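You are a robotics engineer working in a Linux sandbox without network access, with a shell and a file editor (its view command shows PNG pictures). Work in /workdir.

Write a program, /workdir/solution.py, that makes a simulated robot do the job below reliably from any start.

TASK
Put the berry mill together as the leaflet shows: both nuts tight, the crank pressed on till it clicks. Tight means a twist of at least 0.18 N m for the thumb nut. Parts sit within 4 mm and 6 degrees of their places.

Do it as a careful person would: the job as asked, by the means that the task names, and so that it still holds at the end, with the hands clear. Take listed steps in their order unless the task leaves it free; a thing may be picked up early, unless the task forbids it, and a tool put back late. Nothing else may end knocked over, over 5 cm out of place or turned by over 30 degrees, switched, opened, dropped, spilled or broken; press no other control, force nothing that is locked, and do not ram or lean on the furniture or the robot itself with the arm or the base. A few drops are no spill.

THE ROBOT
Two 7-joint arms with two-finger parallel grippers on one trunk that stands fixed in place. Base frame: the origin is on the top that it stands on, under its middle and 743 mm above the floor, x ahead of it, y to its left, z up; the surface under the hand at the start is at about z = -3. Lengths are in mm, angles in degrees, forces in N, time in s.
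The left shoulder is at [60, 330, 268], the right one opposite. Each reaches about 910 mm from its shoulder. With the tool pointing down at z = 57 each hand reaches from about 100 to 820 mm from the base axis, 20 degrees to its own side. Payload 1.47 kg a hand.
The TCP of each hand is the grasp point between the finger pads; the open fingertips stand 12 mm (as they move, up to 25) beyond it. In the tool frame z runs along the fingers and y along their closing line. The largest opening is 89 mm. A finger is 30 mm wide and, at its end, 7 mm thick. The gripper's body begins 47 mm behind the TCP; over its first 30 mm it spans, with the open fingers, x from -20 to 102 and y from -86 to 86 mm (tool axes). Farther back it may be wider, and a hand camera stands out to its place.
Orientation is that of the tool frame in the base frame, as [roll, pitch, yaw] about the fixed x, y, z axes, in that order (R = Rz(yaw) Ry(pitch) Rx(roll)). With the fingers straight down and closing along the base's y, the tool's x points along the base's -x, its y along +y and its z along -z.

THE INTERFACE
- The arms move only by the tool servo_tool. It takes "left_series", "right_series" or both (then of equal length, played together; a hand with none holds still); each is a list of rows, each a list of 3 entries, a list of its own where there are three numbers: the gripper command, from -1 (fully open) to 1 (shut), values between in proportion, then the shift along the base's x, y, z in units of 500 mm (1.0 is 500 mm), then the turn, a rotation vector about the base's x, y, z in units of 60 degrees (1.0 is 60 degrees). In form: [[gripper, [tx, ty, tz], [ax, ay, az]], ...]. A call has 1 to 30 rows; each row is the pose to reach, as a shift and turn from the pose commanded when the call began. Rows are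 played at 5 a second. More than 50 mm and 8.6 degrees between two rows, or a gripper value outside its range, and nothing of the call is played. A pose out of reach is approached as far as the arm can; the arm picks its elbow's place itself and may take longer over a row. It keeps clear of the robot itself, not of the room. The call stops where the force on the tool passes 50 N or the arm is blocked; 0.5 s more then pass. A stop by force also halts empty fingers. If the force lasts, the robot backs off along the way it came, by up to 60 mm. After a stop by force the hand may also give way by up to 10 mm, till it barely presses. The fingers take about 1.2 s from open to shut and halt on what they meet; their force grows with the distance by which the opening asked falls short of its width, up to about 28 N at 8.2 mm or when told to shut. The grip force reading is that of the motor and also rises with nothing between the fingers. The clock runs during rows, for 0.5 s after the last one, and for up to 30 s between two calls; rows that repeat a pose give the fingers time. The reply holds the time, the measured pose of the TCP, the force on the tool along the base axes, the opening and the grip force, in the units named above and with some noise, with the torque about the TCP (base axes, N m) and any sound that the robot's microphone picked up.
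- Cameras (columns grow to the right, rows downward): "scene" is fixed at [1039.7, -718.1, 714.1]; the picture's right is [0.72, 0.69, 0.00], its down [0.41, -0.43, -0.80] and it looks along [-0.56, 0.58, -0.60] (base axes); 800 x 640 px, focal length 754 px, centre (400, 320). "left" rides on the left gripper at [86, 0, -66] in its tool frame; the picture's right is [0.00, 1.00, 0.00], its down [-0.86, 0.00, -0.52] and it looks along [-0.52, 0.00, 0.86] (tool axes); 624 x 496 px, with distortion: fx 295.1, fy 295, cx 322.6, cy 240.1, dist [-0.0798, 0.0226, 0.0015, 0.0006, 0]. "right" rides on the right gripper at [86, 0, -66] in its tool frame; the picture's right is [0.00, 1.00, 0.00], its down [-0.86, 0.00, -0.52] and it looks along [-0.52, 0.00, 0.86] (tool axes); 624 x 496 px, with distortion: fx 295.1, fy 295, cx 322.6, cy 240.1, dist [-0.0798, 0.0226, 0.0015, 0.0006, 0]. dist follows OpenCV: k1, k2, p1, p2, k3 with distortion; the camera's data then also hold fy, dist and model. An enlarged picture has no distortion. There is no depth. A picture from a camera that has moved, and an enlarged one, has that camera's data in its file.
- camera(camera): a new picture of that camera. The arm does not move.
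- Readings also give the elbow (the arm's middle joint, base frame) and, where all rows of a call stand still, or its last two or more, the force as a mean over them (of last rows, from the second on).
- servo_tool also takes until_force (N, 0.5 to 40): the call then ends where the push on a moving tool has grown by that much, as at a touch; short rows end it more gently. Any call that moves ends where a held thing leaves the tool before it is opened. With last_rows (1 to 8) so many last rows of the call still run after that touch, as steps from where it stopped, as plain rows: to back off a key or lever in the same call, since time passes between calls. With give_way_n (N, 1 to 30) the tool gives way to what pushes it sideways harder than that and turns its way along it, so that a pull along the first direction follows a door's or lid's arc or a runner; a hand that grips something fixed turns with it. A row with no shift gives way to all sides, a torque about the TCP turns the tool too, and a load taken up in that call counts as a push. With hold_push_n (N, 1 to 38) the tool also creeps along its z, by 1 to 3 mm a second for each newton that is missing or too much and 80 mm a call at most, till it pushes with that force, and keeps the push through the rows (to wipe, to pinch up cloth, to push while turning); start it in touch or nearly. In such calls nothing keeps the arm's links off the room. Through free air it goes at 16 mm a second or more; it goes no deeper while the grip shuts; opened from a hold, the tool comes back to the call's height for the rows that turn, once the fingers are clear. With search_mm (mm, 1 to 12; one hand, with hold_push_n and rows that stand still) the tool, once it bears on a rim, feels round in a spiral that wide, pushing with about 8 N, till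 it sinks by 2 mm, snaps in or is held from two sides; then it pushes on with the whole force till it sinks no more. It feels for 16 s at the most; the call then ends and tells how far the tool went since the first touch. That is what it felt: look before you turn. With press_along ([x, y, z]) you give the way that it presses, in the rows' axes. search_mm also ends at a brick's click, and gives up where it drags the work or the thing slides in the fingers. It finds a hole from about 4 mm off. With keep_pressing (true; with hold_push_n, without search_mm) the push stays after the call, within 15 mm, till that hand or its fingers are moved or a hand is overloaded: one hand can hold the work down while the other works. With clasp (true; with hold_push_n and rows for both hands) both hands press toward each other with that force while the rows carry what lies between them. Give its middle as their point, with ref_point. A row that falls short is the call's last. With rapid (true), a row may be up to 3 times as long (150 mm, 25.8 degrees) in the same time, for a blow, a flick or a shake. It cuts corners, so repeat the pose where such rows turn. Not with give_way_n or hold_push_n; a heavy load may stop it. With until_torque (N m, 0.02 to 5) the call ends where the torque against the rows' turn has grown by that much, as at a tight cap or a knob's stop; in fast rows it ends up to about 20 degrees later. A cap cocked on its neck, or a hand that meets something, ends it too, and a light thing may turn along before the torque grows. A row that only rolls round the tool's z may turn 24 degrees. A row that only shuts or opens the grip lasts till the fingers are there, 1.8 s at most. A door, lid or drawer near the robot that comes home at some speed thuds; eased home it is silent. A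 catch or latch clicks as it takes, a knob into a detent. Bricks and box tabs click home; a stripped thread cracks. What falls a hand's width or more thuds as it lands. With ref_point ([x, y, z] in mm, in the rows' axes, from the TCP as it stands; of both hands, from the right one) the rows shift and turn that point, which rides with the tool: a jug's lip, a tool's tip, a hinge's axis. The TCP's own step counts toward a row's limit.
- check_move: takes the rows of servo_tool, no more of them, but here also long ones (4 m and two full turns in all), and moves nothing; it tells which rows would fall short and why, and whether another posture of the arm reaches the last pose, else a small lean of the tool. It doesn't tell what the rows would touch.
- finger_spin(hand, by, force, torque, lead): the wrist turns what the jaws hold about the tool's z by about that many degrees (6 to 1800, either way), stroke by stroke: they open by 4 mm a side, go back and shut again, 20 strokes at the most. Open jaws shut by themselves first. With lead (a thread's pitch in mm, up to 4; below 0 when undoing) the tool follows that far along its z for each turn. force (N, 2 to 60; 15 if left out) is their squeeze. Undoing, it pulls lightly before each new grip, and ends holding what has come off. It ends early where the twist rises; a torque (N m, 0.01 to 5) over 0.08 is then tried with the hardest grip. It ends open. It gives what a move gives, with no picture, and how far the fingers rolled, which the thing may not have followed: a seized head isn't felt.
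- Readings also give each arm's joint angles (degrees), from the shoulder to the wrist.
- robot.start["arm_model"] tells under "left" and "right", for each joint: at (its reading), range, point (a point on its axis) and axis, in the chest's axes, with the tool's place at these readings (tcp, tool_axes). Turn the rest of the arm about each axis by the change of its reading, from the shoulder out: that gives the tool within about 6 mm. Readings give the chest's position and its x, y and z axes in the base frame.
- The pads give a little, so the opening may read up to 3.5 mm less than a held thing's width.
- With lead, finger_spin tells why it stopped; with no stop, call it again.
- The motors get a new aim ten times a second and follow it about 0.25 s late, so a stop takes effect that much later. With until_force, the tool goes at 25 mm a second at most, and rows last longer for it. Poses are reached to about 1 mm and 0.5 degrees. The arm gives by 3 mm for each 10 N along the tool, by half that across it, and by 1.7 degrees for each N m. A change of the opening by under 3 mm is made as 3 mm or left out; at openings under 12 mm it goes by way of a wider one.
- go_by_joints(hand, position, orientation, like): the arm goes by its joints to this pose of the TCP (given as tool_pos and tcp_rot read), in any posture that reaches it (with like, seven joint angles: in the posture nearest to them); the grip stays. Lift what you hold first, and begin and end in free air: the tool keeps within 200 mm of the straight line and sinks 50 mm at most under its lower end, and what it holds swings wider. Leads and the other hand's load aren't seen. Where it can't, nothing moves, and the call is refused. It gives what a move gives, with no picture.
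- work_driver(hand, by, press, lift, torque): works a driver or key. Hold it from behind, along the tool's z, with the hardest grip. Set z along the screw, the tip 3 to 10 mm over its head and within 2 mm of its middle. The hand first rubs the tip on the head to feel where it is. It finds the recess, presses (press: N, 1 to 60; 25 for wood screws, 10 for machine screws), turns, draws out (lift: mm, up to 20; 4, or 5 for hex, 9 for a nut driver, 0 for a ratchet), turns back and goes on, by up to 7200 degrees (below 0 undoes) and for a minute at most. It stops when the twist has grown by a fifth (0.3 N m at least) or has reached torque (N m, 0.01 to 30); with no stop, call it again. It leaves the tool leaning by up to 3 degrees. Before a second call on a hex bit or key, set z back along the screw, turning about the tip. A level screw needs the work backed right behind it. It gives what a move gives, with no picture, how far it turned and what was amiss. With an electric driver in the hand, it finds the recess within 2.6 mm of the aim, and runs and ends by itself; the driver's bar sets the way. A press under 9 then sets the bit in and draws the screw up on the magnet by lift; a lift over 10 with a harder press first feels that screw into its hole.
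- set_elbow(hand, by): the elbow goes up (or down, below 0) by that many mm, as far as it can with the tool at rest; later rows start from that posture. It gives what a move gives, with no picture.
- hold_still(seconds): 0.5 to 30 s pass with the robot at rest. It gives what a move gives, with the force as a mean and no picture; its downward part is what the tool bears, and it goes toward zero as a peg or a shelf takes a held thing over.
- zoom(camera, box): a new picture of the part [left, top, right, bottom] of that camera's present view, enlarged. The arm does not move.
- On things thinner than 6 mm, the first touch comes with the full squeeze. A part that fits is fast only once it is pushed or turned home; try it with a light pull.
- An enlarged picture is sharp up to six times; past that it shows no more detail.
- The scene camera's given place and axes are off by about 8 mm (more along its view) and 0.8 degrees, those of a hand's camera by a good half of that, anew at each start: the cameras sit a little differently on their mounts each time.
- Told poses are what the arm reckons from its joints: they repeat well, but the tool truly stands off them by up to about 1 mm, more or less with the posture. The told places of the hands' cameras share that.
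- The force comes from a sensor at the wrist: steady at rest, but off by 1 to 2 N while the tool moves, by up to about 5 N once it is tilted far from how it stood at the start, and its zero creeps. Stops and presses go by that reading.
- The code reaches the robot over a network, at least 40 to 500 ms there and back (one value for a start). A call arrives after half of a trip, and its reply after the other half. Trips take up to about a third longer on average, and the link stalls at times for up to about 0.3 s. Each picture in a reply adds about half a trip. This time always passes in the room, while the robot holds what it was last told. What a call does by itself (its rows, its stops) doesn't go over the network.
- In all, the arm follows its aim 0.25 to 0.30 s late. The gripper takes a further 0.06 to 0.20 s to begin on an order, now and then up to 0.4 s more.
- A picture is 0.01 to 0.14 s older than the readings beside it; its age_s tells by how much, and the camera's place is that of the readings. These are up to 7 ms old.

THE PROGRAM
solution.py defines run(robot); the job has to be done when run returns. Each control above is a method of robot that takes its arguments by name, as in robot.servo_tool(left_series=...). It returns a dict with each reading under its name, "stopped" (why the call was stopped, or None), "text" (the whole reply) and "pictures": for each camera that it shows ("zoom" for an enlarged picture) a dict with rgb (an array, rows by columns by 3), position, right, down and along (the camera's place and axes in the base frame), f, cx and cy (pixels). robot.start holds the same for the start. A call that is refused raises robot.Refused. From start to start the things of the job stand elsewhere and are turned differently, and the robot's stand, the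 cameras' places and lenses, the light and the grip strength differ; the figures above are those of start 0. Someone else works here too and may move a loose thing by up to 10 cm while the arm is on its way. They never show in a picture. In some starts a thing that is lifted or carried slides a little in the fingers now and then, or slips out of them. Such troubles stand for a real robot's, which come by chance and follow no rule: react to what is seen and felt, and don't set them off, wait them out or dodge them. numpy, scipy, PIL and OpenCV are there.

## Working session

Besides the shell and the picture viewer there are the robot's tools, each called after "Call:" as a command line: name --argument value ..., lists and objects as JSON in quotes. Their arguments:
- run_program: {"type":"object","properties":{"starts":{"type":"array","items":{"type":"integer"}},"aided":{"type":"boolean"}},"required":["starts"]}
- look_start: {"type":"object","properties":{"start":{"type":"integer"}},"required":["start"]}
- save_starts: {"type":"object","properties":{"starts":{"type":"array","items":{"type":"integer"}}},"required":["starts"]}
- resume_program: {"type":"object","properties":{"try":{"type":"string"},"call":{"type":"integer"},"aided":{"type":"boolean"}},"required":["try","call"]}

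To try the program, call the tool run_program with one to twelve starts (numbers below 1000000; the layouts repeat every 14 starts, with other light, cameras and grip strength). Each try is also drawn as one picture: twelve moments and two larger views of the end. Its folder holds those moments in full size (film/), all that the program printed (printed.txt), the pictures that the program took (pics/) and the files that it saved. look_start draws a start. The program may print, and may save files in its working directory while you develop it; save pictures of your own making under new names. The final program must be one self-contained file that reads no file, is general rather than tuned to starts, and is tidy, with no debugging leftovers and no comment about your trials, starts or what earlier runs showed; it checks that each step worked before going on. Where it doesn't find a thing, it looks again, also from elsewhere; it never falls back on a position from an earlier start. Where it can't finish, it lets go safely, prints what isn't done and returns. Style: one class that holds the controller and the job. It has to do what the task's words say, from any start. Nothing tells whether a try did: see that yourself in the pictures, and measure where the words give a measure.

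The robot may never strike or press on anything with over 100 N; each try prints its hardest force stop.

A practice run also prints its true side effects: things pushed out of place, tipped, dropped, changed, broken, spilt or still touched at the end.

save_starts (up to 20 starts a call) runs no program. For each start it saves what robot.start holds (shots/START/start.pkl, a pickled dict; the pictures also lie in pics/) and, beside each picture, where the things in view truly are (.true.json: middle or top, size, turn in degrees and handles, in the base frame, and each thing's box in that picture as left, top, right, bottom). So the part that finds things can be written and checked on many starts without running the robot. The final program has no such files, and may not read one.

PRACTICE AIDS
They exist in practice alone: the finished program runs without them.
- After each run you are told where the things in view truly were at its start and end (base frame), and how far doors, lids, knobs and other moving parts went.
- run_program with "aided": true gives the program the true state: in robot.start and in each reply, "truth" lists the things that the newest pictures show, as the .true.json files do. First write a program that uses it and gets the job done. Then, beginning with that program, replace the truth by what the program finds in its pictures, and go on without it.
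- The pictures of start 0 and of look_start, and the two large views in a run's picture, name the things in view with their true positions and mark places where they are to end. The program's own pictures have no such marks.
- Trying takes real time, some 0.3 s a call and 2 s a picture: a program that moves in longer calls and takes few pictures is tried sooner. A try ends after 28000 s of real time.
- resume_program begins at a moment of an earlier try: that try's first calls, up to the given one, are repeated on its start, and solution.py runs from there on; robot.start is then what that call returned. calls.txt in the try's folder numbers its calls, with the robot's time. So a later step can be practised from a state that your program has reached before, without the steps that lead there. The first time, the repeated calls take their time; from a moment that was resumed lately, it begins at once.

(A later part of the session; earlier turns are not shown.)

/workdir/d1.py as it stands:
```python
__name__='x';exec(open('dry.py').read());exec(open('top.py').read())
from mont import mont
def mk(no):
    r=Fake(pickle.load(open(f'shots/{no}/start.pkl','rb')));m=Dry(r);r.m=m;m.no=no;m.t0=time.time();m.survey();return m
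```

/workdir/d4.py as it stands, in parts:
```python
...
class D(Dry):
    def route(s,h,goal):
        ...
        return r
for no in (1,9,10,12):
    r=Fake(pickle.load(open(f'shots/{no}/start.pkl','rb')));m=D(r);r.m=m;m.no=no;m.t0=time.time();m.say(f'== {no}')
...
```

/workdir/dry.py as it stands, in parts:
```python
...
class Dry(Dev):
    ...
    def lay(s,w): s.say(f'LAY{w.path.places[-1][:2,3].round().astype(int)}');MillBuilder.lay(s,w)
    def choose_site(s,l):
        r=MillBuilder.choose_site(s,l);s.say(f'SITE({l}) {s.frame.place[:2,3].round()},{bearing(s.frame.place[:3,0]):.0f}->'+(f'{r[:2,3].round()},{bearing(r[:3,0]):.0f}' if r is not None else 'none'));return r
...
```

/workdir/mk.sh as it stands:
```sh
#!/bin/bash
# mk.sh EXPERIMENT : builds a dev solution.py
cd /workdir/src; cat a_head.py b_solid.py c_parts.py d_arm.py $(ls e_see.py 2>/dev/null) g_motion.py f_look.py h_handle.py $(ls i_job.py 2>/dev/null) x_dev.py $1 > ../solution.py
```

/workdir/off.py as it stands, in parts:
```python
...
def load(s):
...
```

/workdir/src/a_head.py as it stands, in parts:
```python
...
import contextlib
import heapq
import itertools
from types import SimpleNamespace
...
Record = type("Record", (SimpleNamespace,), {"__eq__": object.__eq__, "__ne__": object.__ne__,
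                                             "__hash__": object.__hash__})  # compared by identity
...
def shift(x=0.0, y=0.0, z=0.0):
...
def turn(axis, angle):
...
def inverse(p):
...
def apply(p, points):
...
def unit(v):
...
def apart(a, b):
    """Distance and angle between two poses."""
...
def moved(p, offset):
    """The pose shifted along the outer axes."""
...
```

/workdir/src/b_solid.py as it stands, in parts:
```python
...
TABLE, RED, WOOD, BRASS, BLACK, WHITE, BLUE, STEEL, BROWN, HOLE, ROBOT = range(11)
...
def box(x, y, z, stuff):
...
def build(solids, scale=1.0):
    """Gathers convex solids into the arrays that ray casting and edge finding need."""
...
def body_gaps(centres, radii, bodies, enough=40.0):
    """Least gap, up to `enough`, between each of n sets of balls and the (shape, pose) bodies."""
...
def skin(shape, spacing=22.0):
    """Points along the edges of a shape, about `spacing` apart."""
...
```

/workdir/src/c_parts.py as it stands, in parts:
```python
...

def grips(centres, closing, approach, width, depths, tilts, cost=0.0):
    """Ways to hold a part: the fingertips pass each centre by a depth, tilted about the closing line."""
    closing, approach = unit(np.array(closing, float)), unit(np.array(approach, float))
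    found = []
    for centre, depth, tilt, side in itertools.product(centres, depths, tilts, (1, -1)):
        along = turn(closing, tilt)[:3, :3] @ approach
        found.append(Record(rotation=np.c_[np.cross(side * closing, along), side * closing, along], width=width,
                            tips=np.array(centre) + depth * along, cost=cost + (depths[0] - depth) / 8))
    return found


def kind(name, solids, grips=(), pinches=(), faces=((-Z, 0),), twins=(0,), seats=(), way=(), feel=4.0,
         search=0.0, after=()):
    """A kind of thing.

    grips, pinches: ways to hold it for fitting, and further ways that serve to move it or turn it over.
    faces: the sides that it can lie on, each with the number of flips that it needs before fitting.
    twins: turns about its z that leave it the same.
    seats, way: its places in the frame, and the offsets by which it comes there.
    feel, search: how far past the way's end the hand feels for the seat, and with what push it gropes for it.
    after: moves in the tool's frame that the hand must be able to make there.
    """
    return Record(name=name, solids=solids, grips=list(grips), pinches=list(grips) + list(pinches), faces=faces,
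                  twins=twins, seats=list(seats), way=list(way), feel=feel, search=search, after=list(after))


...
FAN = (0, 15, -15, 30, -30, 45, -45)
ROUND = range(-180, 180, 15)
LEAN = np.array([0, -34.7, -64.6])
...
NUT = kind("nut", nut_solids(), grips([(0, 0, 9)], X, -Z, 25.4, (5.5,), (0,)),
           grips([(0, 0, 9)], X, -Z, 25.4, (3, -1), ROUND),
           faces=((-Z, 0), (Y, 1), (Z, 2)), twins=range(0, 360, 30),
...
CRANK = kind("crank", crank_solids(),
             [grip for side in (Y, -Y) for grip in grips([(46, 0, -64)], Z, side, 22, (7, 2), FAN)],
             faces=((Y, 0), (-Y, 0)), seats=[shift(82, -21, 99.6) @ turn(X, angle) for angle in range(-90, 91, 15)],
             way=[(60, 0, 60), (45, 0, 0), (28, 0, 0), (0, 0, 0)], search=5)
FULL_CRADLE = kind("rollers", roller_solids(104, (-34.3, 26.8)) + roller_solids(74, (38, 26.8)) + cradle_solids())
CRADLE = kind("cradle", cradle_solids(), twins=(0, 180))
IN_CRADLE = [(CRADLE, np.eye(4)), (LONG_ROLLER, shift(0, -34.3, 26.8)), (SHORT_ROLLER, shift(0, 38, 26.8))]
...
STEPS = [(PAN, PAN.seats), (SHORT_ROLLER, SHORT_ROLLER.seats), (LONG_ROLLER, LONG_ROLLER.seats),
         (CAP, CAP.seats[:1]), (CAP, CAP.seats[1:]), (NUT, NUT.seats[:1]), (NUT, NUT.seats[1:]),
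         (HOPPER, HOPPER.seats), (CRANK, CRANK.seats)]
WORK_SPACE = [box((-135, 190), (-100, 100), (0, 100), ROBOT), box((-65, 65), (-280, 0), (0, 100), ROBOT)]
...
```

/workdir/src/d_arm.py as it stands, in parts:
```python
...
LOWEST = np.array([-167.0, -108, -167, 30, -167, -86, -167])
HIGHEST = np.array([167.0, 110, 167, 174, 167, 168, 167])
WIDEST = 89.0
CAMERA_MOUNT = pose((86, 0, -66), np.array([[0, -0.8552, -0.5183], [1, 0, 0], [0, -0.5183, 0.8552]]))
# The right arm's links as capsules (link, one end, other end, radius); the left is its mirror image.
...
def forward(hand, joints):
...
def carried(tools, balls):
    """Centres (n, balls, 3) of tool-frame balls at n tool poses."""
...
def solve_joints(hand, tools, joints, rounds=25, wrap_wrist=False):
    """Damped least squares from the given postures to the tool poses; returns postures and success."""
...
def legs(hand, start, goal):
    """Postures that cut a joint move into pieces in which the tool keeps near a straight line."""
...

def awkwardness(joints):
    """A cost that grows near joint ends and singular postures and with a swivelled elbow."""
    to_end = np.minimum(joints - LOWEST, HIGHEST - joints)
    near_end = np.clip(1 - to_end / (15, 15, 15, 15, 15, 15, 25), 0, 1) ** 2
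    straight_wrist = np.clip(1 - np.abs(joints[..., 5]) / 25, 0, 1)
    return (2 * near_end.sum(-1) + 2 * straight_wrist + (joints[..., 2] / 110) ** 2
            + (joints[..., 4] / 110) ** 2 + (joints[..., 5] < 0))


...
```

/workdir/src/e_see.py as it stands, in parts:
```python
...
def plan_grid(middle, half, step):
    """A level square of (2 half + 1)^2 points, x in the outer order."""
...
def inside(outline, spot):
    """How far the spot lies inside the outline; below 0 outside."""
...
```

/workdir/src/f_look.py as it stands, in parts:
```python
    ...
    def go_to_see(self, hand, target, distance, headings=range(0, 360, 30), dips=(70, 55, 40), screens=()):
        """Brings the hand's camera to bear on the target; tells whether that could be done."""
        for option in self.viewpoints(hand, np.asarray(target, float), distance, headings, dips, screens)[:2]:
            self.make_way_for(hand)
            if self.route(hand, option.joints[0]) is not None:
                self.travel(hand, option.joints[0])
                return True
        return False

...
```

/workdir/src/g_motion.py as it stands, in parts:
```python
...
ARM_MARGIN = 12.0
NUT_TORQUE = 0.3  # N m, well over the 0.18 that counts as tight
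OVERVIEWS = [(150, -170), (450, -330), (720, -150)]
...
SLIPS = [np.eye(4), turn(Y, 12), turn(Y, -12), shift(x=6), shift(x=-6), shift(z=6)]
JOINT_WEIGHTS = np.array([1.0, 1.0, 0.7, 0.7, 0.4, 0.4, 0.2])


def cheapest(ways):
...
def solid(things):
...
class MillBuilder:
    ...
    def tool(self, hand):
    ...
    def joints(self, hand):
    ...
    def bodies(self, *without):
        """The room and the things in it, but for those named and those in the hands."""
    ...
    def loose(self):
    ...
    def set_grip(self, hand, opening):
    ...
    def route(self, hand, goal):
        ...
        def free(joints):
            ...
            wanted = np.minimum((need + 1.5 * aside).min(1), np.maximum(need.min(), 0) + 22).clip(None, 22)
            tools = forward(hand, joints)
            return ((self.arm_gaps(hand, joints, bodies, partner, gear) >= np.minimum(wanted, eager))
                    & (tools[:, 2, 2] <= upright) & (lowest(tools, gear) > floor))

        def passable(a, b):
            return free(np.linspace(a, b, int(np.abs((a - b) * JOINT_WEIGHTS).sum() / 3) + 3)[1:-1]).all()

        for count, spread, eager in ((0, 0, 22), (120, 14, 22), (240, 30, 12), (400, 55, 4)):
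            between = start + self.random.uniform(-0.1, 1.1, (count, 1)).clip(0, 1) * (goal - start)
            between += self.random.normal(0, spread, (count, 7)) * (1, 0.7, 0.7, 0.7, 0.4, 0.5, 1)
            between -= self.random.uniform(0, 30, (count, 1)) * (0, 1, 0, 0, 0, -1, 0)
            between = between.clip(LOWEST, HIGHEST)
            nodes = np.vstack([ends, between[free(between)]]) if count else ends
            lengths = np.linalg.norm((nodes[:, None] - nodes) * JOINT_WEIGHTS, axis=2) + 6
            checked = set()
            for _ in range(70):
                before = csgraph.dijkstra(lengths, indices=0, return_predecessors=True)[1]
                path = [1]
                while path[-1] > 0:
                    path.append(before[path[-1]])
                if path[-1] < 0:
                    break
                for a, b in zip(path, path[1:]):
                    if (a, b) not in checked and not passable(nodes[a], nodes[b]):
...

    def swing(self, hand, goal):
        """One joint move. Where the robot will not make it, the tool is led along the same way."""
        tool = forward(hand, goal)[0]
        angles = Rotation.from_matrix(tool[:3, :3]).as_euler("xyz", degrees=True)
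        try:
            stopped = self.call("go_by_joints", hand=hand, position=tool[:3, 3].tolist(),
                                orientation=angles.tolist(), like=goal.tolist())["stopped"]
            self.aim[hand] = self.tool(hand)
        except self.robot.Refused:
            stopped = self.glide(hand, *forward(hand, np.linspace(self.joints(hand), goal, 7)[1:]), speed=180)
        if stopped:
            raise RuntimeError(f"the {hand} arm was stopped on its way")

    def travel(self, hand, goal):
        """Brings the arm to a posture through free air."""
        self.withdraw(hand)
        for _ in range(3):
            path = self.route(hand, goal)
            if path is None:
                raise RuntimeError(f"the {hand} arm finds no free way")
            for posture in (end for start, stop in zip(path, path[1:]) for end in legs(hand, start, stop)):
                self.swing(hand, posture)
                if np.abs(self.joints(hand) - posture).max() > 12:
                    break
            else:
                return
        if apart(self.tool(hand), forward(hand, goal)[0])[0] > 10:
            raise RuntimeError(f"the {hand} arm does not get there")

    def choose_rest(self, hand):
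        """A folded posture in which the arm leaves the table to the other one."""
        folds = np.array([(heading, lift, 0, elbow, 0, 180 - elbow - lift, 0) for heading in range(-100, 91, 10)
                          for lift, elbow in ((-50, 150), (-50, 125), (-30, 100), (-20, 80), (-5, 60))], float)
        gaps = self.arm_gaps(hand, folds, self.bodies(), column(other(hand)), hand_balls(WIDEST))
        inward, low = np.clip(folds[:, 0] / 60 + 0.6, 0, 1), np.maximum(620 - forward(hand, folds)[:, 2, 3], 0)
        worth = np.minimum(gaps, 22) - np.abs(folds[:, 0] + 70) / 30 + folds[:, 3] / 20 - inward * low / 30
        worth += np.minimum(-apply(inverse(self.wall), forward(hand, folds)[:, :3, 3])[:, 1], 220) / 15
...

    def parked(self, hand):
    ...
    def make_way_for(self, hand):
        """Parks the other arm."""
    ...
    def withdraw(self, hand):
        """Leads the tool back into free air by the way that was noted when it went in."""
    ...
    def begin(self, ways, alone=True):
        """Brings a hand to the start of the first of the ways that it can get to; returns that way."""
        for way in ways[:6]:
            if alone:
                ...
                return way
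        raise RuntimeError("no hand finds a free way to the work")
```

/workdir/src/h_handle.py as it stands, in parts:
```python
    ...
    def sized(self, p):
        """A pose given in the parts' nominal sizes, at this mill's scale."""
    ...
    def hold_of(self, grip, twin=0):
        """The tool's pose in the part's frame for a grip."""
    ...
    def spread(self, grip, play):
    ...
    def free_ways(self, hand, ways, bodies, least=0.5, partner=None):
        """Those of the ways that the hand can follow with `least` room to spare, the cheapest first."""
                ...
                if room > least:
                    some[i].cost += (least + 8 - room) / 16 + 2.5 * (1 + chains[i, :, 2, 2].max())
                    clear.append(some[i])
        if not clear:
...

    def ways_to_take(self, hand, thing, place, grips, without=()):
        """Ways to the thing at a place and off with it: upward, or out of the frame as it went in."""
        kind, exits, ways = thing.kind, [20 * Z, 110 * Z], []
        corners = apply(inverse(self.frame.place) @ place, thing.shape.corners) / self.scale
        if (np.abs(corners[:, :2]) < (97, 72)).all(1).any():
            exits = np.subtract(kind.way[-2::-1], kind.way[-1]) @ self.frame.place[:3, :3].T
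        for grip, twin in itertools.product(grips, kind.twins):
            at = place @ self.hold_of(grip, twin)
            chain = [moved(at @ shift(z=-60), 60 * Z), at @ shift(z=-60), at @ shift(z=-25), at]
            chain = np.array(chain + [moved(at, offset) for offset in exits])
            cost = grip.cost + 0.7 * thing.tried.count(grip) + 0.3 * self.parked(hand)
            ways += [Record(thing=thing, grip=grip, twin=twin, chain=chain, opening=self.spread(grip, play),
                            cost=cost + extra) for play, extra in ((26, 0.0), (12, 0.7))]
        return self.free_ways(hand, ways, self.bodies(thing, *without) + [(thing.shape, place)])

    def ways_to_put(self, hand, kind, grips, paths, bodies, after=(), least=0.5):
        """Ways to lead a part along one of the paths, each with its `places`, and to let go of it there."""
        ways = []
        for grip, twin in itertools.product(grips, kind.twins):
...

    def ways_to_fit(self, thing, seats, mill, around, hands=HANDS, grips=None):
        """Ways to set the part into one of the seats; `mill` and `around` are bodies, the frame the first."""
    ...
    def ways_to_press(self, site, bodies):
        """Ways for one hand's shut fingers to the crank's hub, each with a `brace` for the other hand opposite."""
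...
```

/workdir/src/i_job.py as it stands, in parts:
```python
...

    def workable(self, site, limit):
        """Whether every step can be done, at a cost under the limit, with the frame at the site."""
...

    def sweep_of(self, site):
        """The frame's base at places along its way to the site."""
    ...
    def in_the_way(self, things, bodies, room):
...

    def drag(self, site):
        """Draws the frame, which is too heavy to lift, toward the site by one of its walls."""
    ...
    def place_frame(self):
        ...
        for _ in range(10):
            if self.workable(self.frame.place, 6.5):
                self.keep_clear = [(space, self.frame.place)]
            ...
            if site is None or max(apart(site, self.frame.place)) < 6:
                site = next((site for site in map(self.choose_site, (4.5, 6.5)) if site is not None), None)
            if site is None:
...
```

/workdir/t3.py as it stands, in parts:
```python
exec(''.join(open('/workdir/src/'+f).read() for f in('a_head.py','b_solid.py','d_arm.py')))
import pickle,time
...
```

```bash
cd /workdir && cat > ed.py <<'EOF'
def sub(path,a,b,count=1):
    path='/workdir/src/'+path+'.py'
    s=open(path).read()
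    assert s.count(a)>=1,(path,a)
    open(path,'w').write(s.replace(a,b,count))
def between(path,a,b,new):
    """replace from the start of a up to (not including) b"""
    path='/workdir/src/'+path+'.py'
    s=open(path).read();i=s.index(a);j=s.index(b,i+1) if b else len(s)
    open(path,'w').write(s[:i]+new+s[j:])
EOF
python - <<'EOF'
from ed import *
between('h_handle','    def ways_to_take(','    def ways_to_put(','''    def ways_to_take(self, hand, thing, place, grips, without=()):
        """Ways to the thing at a place and off with it: as the hand came, or out of the frame as the part went in."""
        kind, ways = thing.kind, []
        corners = apply(inverse(self.frame.place) @ place, thing.shape.corners) / self.scale
        in_frame = (np.abs(corners[:, :2]) < (97, 72)).all(1).any()
        exits = np.subtract(kind.way[-2::-1], kind.way[-1]) @ self.frame.place[:3, :3].T
        for grip, twin in itertools.product(grips, kind.twins):
            at = place @ self.hold_of(grip, twin)
            cost = grip.cost + 0.7 * thing.tried.count(grip) + 0.3 * self.parked(hand)
            for play, back, extra in ((26, 120, 0.0), (12, 120, 0.7), (12, 80, 2.0)):
                start = moved(at @ shift(z=-back), back * max(0.8 + at[2, 2], 0) * Z)
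                chain = [start, at @ shift(z=-60), at @ shift(z=-25), at]
                chain += [moved(at, offset) for offset in exits] if in_frame else [moved(at, 20 * Z), start]
                ways.append(Record(thing=thing, grip=grip, twin=twin, chain=np.array(chain),
                                   opening=self.spread(grip, play), cost=cost + extra))
        return self.free_ways(hand, ways, self.bodies(thing, *without) + [(thing.shape, place)])

''')
sub('h_handle','''                    some[i].cost += (least + 8 - room) / 16 + 2.5 * (1 + chains[i, :, 2, 2].max())
''','''                    lean, cramp = 1 + chains[i, :, 2, 2].max(), np.clip(150 - chains[i, :, 0, 3].min(), 0, 120)
                    some[i].cost += (least + 8 - room) / 16 + 2.5 * lean + cramp / 40
''')
sub('c_parts','''for grip in grips([(46, 0, -64)], Z, side, 22, (7, 2), FAN)],
''','''for grip in grips([(46, 0, -64)], Z, side, 22, (7, 2), FAN)],
             grips([(22.1, 0, -36)], X, Y, 9.7, (6, 2), ROUND, 0.5) + grips([(51.6, 0, -64)], X, Y, 68.7, (5,), ROUND, 1)
             + grips([(46, 0, -64)], Z, Y, 22, (5, 1), ROUND, 0.5),
''')
between('g_motion','''        for count, spread, eager in''','''            lengths =''','''        for count, spread, eager in ((0, 0, 22), (120, 14, 22), (240, 30, 12), (400, 55, 4)):
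            between = start + self.random.uniform(-0.1, 1.1, (count, 1)).clip(0, 1) * (goal - start)
            between += self.random.normal(0, spread, (count, 7)) * (1, 0.7, 0.7, 0.7, 0.4, 0.5, 1)
            between -= self.random.uniform(0, 30, (count, 1)) * (0, 1, 0, 0, 0, -1, 0)
            between = np.vstack([between.clip(LOWEST, HIGHEST), escapes(hand, ends, count // 4, self.random)])
            nodes = np.vstack([ends, between[free(between)]]) if count else ends
''')
sub('g_motion','for _ in range(70):','for _ in range(40 + count // 2):')
sub('d_arm','''def awkwardness(''','''def escapes(hand, postures, count, random):
    """Postures in which the tool stands somewhere above or ahead of where it does in the given ones."""
    seeds = np.repeat(postures, count, axis=0)
    if not count:
        return seeds
    tools = forward(hand, seeds)
    tools[:, :3, 3] += random.uniform((-40, -120, 0), (220, 120, 260), (len(seeds), 3)) * random.random((len(seeds), 1))
    found, solved = solve_joints(hand, tools, seeds)
    return found[solved]


def awkwardness(''')
between('g_motion','''        for way in ways[:6]:''','''        raise RuntimeError("no hand finds''','''        barred = []
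        for way in ways:
            if len(barred) < 5 and all(np.abs(way.joints[0] - each).max() > 25 for each in barred):
                if alone:
                    self.make_way_for(way.hand)
                self.withdraw(way.hand)
                if not self.load[way.hand]:
                    self.set_grip(way.hand, way.opening)
                if self.travel(way.hand, way.joints[0], needed=False):
                    return way
                barred.append(way.joints[0])
''')
between('g_motion','''    def travel(''','''    def choose_rest(''','''    def travel(self, hand, goal, needed=True):
        """Brings the arm to a posture through free air; tells whether there is a way, unless one is needed."""
        self.withdraw(hand)
        for _ in range(3):
            path = self.route(hand, goal)
            if path is None:
                break
            for posture in (end for start, stop in zip(path, path[1:]) for end in legs(hand, start, stop)):
                self.swing(hand, posture)
                if np.abs(self.joints(hand) - posture).max() > 12:
                    break
            else:
                return True
        there = max(apart(self.tool(hand), forward(hand, goal)[0])) < 5
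        if needed and not there:
            raise RuntimeError(f"the {hand} arm finds no free way")
        return there

''')
sub('f_look','''            if self.route(hand, option.joints[0]) is not None:
                self.travel(hand, option.joints[0])
                return True
''','''            if self.travel(hand, option.joints[0], needed=False):
                return True
''')
between('i_job','    def workable(','    def sweep_of(','''    def strain(self, site, limit):
        """The cost of the hardest step with the frame at the site; inf if that is over the limit."""
        around = self.room + solid(thing for thing in self.things if thing.kind in dict(IN_CRADLE))
        parts = [next(thing for thing in self.things if thing.kind is kind) for kind, _ in STEPS]
        mill = [(self.frame.shape, site)] + [
            (part.shape, site @ self.sized(seats[len(seats) // 2])) for part, (_, seats) in zip(parts, STEPS)]
        hardest = 0.0
        for step in (0, *range(len(STEPS), 0, -1)):
            ways = (self.ways_to_press(site, mill + around) if step == len(STEPS)
                    else self.ways_to_fit(parts[step], STEPS[step][1], mill[:step + 1], around))
            if not ways or ways[0].cost > limit:
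                return np.inf
            hardest = max(hardest, ways[0].cost)
        return hardest

''')
between('i_job','    def choose_site(','    def drag(','''    def choose_site(self):
        """A place to which the frame is easily drawn and where the work is easily done, or None."""
        start, space = self.frame.place, build(WORK_SPACE, self.scale)
        fixed = self.room[1:] + solid(thing for thing in self.things if thing.kind is CRADLE)
        rim = skin(build([box((-100, 100), (-75, 75), (4, 5), BROWN)], self.scale))
        room = min(body_gaps(apply(start, rim)[None], np.zeros(len(rim)), fixed)[0] - 1, 15)
        sites = []
        for offset, yaw in itertools.product(plan_grid((0, 0, 0), 7, 50.0), range(-180, 180, 20)):
            site = moved(start @ turn(Z, yaw), offset)
            if 250 < site[0, 3] < 750 and abs(site[1, 3]) < 400 and inside(self.outline, site[:3, 3]) > 150:
                swept = self.sweep_of(site)
                if body_gaps(carried(np.array([p for _, p in swept]), rim), np.zeros(len(rim)), fixed).min() > room:
                    sites.append((np.linalg.norm(offset) / 150 + abs(yaw) / 60, swept + [(space, site)]))
        best, least, spare = None, np.inf, 40
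        for effort, swept in sorted(sites, key=lambda pair: pair[0]):
            site, effort = swept[-1][1], effort + 0.5 * len(self.in_the_way(self.loose(), swept, 8))
            if spare and least - effort > 1.5:
                total = effort + self.strain(site, min(least - effort, HARDEST - 1))
                spare -= best is not None
                if total < least:
                    best, least = site, total
            elif not spare:
                break
        return best

''')
sub('i_job','if self.workable(self.frame.place, 6.5):','if self.strain(self.frame.place, HARDEST) <= HARDEST:')
sub('i_job','''site = next((site for site in map(self.choose_site, (4.5, 6.5)) if site is not None), None)''','site = self.choose_site()')
sub('g_motion','NUT_TORQUE =','HARDEST = 5.5  # the cost of a step beyond which the frame is better moved\nNUT_TORQUE =')
sub('a_head','import heapq\n','')
EOF
sed -i 's/def choose_site(s,l):/def choose_site(s):/; s/MillBuilder.choose_site(s,l);s.say(f.SITE({l})/MillBuilder.choose_site(s);s.say(f'"'"'SITE/' dry.py
cat > dall.sh <<'EOF'
cd /workdir; ./mk.sh x0.py; export OMP_NUM_THREADS=1 OPENBLAS_NUM_THREADS=1
timeout 560 python dry.py 14 1 2 3 4 5 6 > o1.txt 2>&1 & timeout 560 python dry.py 7 8 9 10 11 12 13 > o2.txt 2>&1; wait; cat o1.txt o2.txt | uniq | cut -c1-420
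EOF
bash dall.sh
```

```text
== 14 (0) pan:r0.9 (3) shor:r0.4 (5) long:l1.4 (5) cap:l0.3 (6) cap:r0.7 (6) nut:r0.2 (7) nut:r8.0 (9) LAY[220  90] (9) nut:r0.2 (10) hopp:r3.2 (10) cran:l2.1 (12) The mill is put together.
   calls 175 robot time 330 cpu 11
== 1 (0) SITE [244. 314.],-94->[444. 214.],-94 (14) cap:l0.0 (18) LAY[355   0] (18) nut:l0.1 (23) LAY[310 135] (23) fram:l0.3 (24) fram:l0.0 (24) pan:l2.0 (28) LAY[181  34] (28) pan:r3.6 (28) shor:l0.6 (31) long:l0.4 (31) cap:l0.3 (32) cap:l4.4 (32) nut:l0.1 (33) nut:l0.4 (34) hopp:l0.0 (35) cran:r2.0 (37) The mill is put together.
   calls 222 robot time 422 cpu 36
== 2 (0) pan:r1.0 (2) shor:r0.7 (4) long:l0.4 (5) LAY[708  77] (5) long:l0.4 (5) cap:r0.6 (6) cap:r1.0 (6) nut:r0.1 (7) nut:r0.1 (7) hopp:r-0.0 (9) cran:r1.9 (10) The mill is put together.
   calls 172 robot time 324 cpu 9
== 3 (0) SITE [427.  68.],50->[427.  18.],30 (18) fram:r0.0 (18) pan:r1.2 (20) shor:l0.7 (22) long:l0.4 (22) cap:l0.3 (23) cap:l1.1 (24) nut:l0.1 (24) nut:l0.1 (25) hopp:r1.4 (26) cran:l2.1 (27) Trouble: no hand finds a free way to the work.
LAY[240 -43] (46) cran:l2.4 (47) The mill is put together.
   calls 186 robot time 349 cpu 47
== 4 (0) Trouble: the left arm finds no free way.
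Trouble: the left arm finds no free way.
pan:r0.6 (16) shor:r0.3 (17) long:l1.9 (24) cap:l0.3 (26) cap:l0.4 (27) nut:l0.3 (28) Trouble: the left arm finds no free way.
Trouble: the left arm finds no free way.
Giving up: a step keeps failing.
Not done: nut, hopper, crank, pressing the crank on.
   calls 96 robot time 173 cpu 93
== 5 (0) SITE [481.  83.],-165->[481.  83.],-145 (22) fram:l0.0 (22) pan:r1.0 (25) shor:r0.4 (27) long:l0.7 (27) cap:l0.3 (29) cap:r0.6 (30) nut:r0.2 (30) nut:r0.2 (31) hopp:l2.9 (32) cran:l1.7 (33) The mill is put together.
   calls 176 robot time 350 cpu 33
== 6 (0) pan:l2.9 (2) shor:l0.7 (3) long:l2.3 (4) cap:l0.5 (5) cap:l2.9 (7) nut:l0.4 (8) nut:l2.3 (9) hopp:l-0.0 (10) cran:l2.3 (11) The mill is put together.
   calls 156 robot time 292 cpu 16
== 7 (0) SITE [404.  14.],46->[354. 114.],46 (13) pan:l2.2 (15) LAY[ 321 -321] (15) Trouble: no hand finds a free way to the work.
SITE [404.  14.],46->[354. 114.],46 (39) Trouble: no hand finds a free way to the work.
SITE [404.  14.],46->[354. 114.],46 (63) Trouble: no hand finds a free way to the work.
SITE [404.  14.],46->[354. 114.],46 (85) Trouble: no hand finds a free way to the work.
Giving up: a step keeps failing.
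Not done: pan, short roller, long roller, cap, cap, nut, nut, hopper, crank, pressing the crank on.
   calls 22 robot time 43 cpu 95
== 8 (0) pan:r0.9 (2) shor:r0.4 (3) long:r0.8 (3) cap:r0.3 (4) cap:r0.3 (5) nut:r0.2 (5) nut:r1.2 (6) hopp:r1.8 (6) Trouble: the hands cannot get at the crank or its seat.
Trouble: the hands cannot get at the crank or its seat.
Giving up: a step keeps failing.
Not done: crank, pressing the crank on.
   calls 124 robot time 223 cpu 11
== 9 (0) SITE [157. -66.],-108->[ 307. -116.],-108 (20) pan:l0.5 (23) LAY[569 129] (23) nut:l0.0 (27) LAY[ 445 -135] (27)   SHORT left (np.float64(0.00022083864103053665), np.float64(0.11203979133461724)) [[  13.   46.   49.   91.  -38.   61. -167.]]
fram:l0.0 (28) pan:l1.7 (30) shor:r0.7 (35) long:r2.5 (35) cap:r0.3 (37) cap:r0.4 (38) nut:r0.1 (39) nut:r0.3 (39) hopp:r0.2 (41) cran:r3.7 (41) The mill is put together.
   calls 194 robot time 380 cpu 41
== 10 (0) pan:r2.8 (2) shor:r2.3 (3) long:l3.2 (3) LAY[ 265 -121] (3) long:l0.8 (4) cap:l0.3 (5) cap:l1.8 (5) nut:l0.3 (6) nut:l1.4 (7) hopp:l0.0 (9) cran:l6.5 (9) Trouble: no hand finds a free way to the work.
LAY[420  46] (17) cran:l7.0 (17) The mill is put together.
   calls 188 robot time 359 cpu 28
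== 11 (0) pan:r1.3 (2) shor:r0.4 (6) long:r0.6 (6) cap:r0.3 (7) cap:r0.9 (7) nut:r0.2 (8) nut:l0.5 (9) hopp:r0.9 (10) cran:r6.5 (11) LAY[720 -75] (11) cran:r3.3 (12) The mill is put together.
   calls 175 robot time 337 cpu 13
== 12 (0) SITE [ 355. -199.],-85->[ 455. -199.],-85 (25) fram:r0.0 (25) pan:r3.1 (27) shor:r0.4 (33) long:l1.5 (33) cap:l0.4 (34) cap:l7.0 (40) nut:l0.2 (41) nut:r0.4 (41) hopp:r0.0 (43) cran:r1.9 (43) The mill is put together.
   calls 169 robot time 327 cpu 43
== 13 (0) pan:r0.5 (3) shor:r0.3 (3) long:r0.4 (3) cap:r0.3 (4) cap:r1.7 (5) nut:r0.1 (6) nut:r0.1 (6) hopp:r4.4 (7) cran:r6.3 (19) The mill is put together.
   calls 158 robot time 308 cpu 19
```

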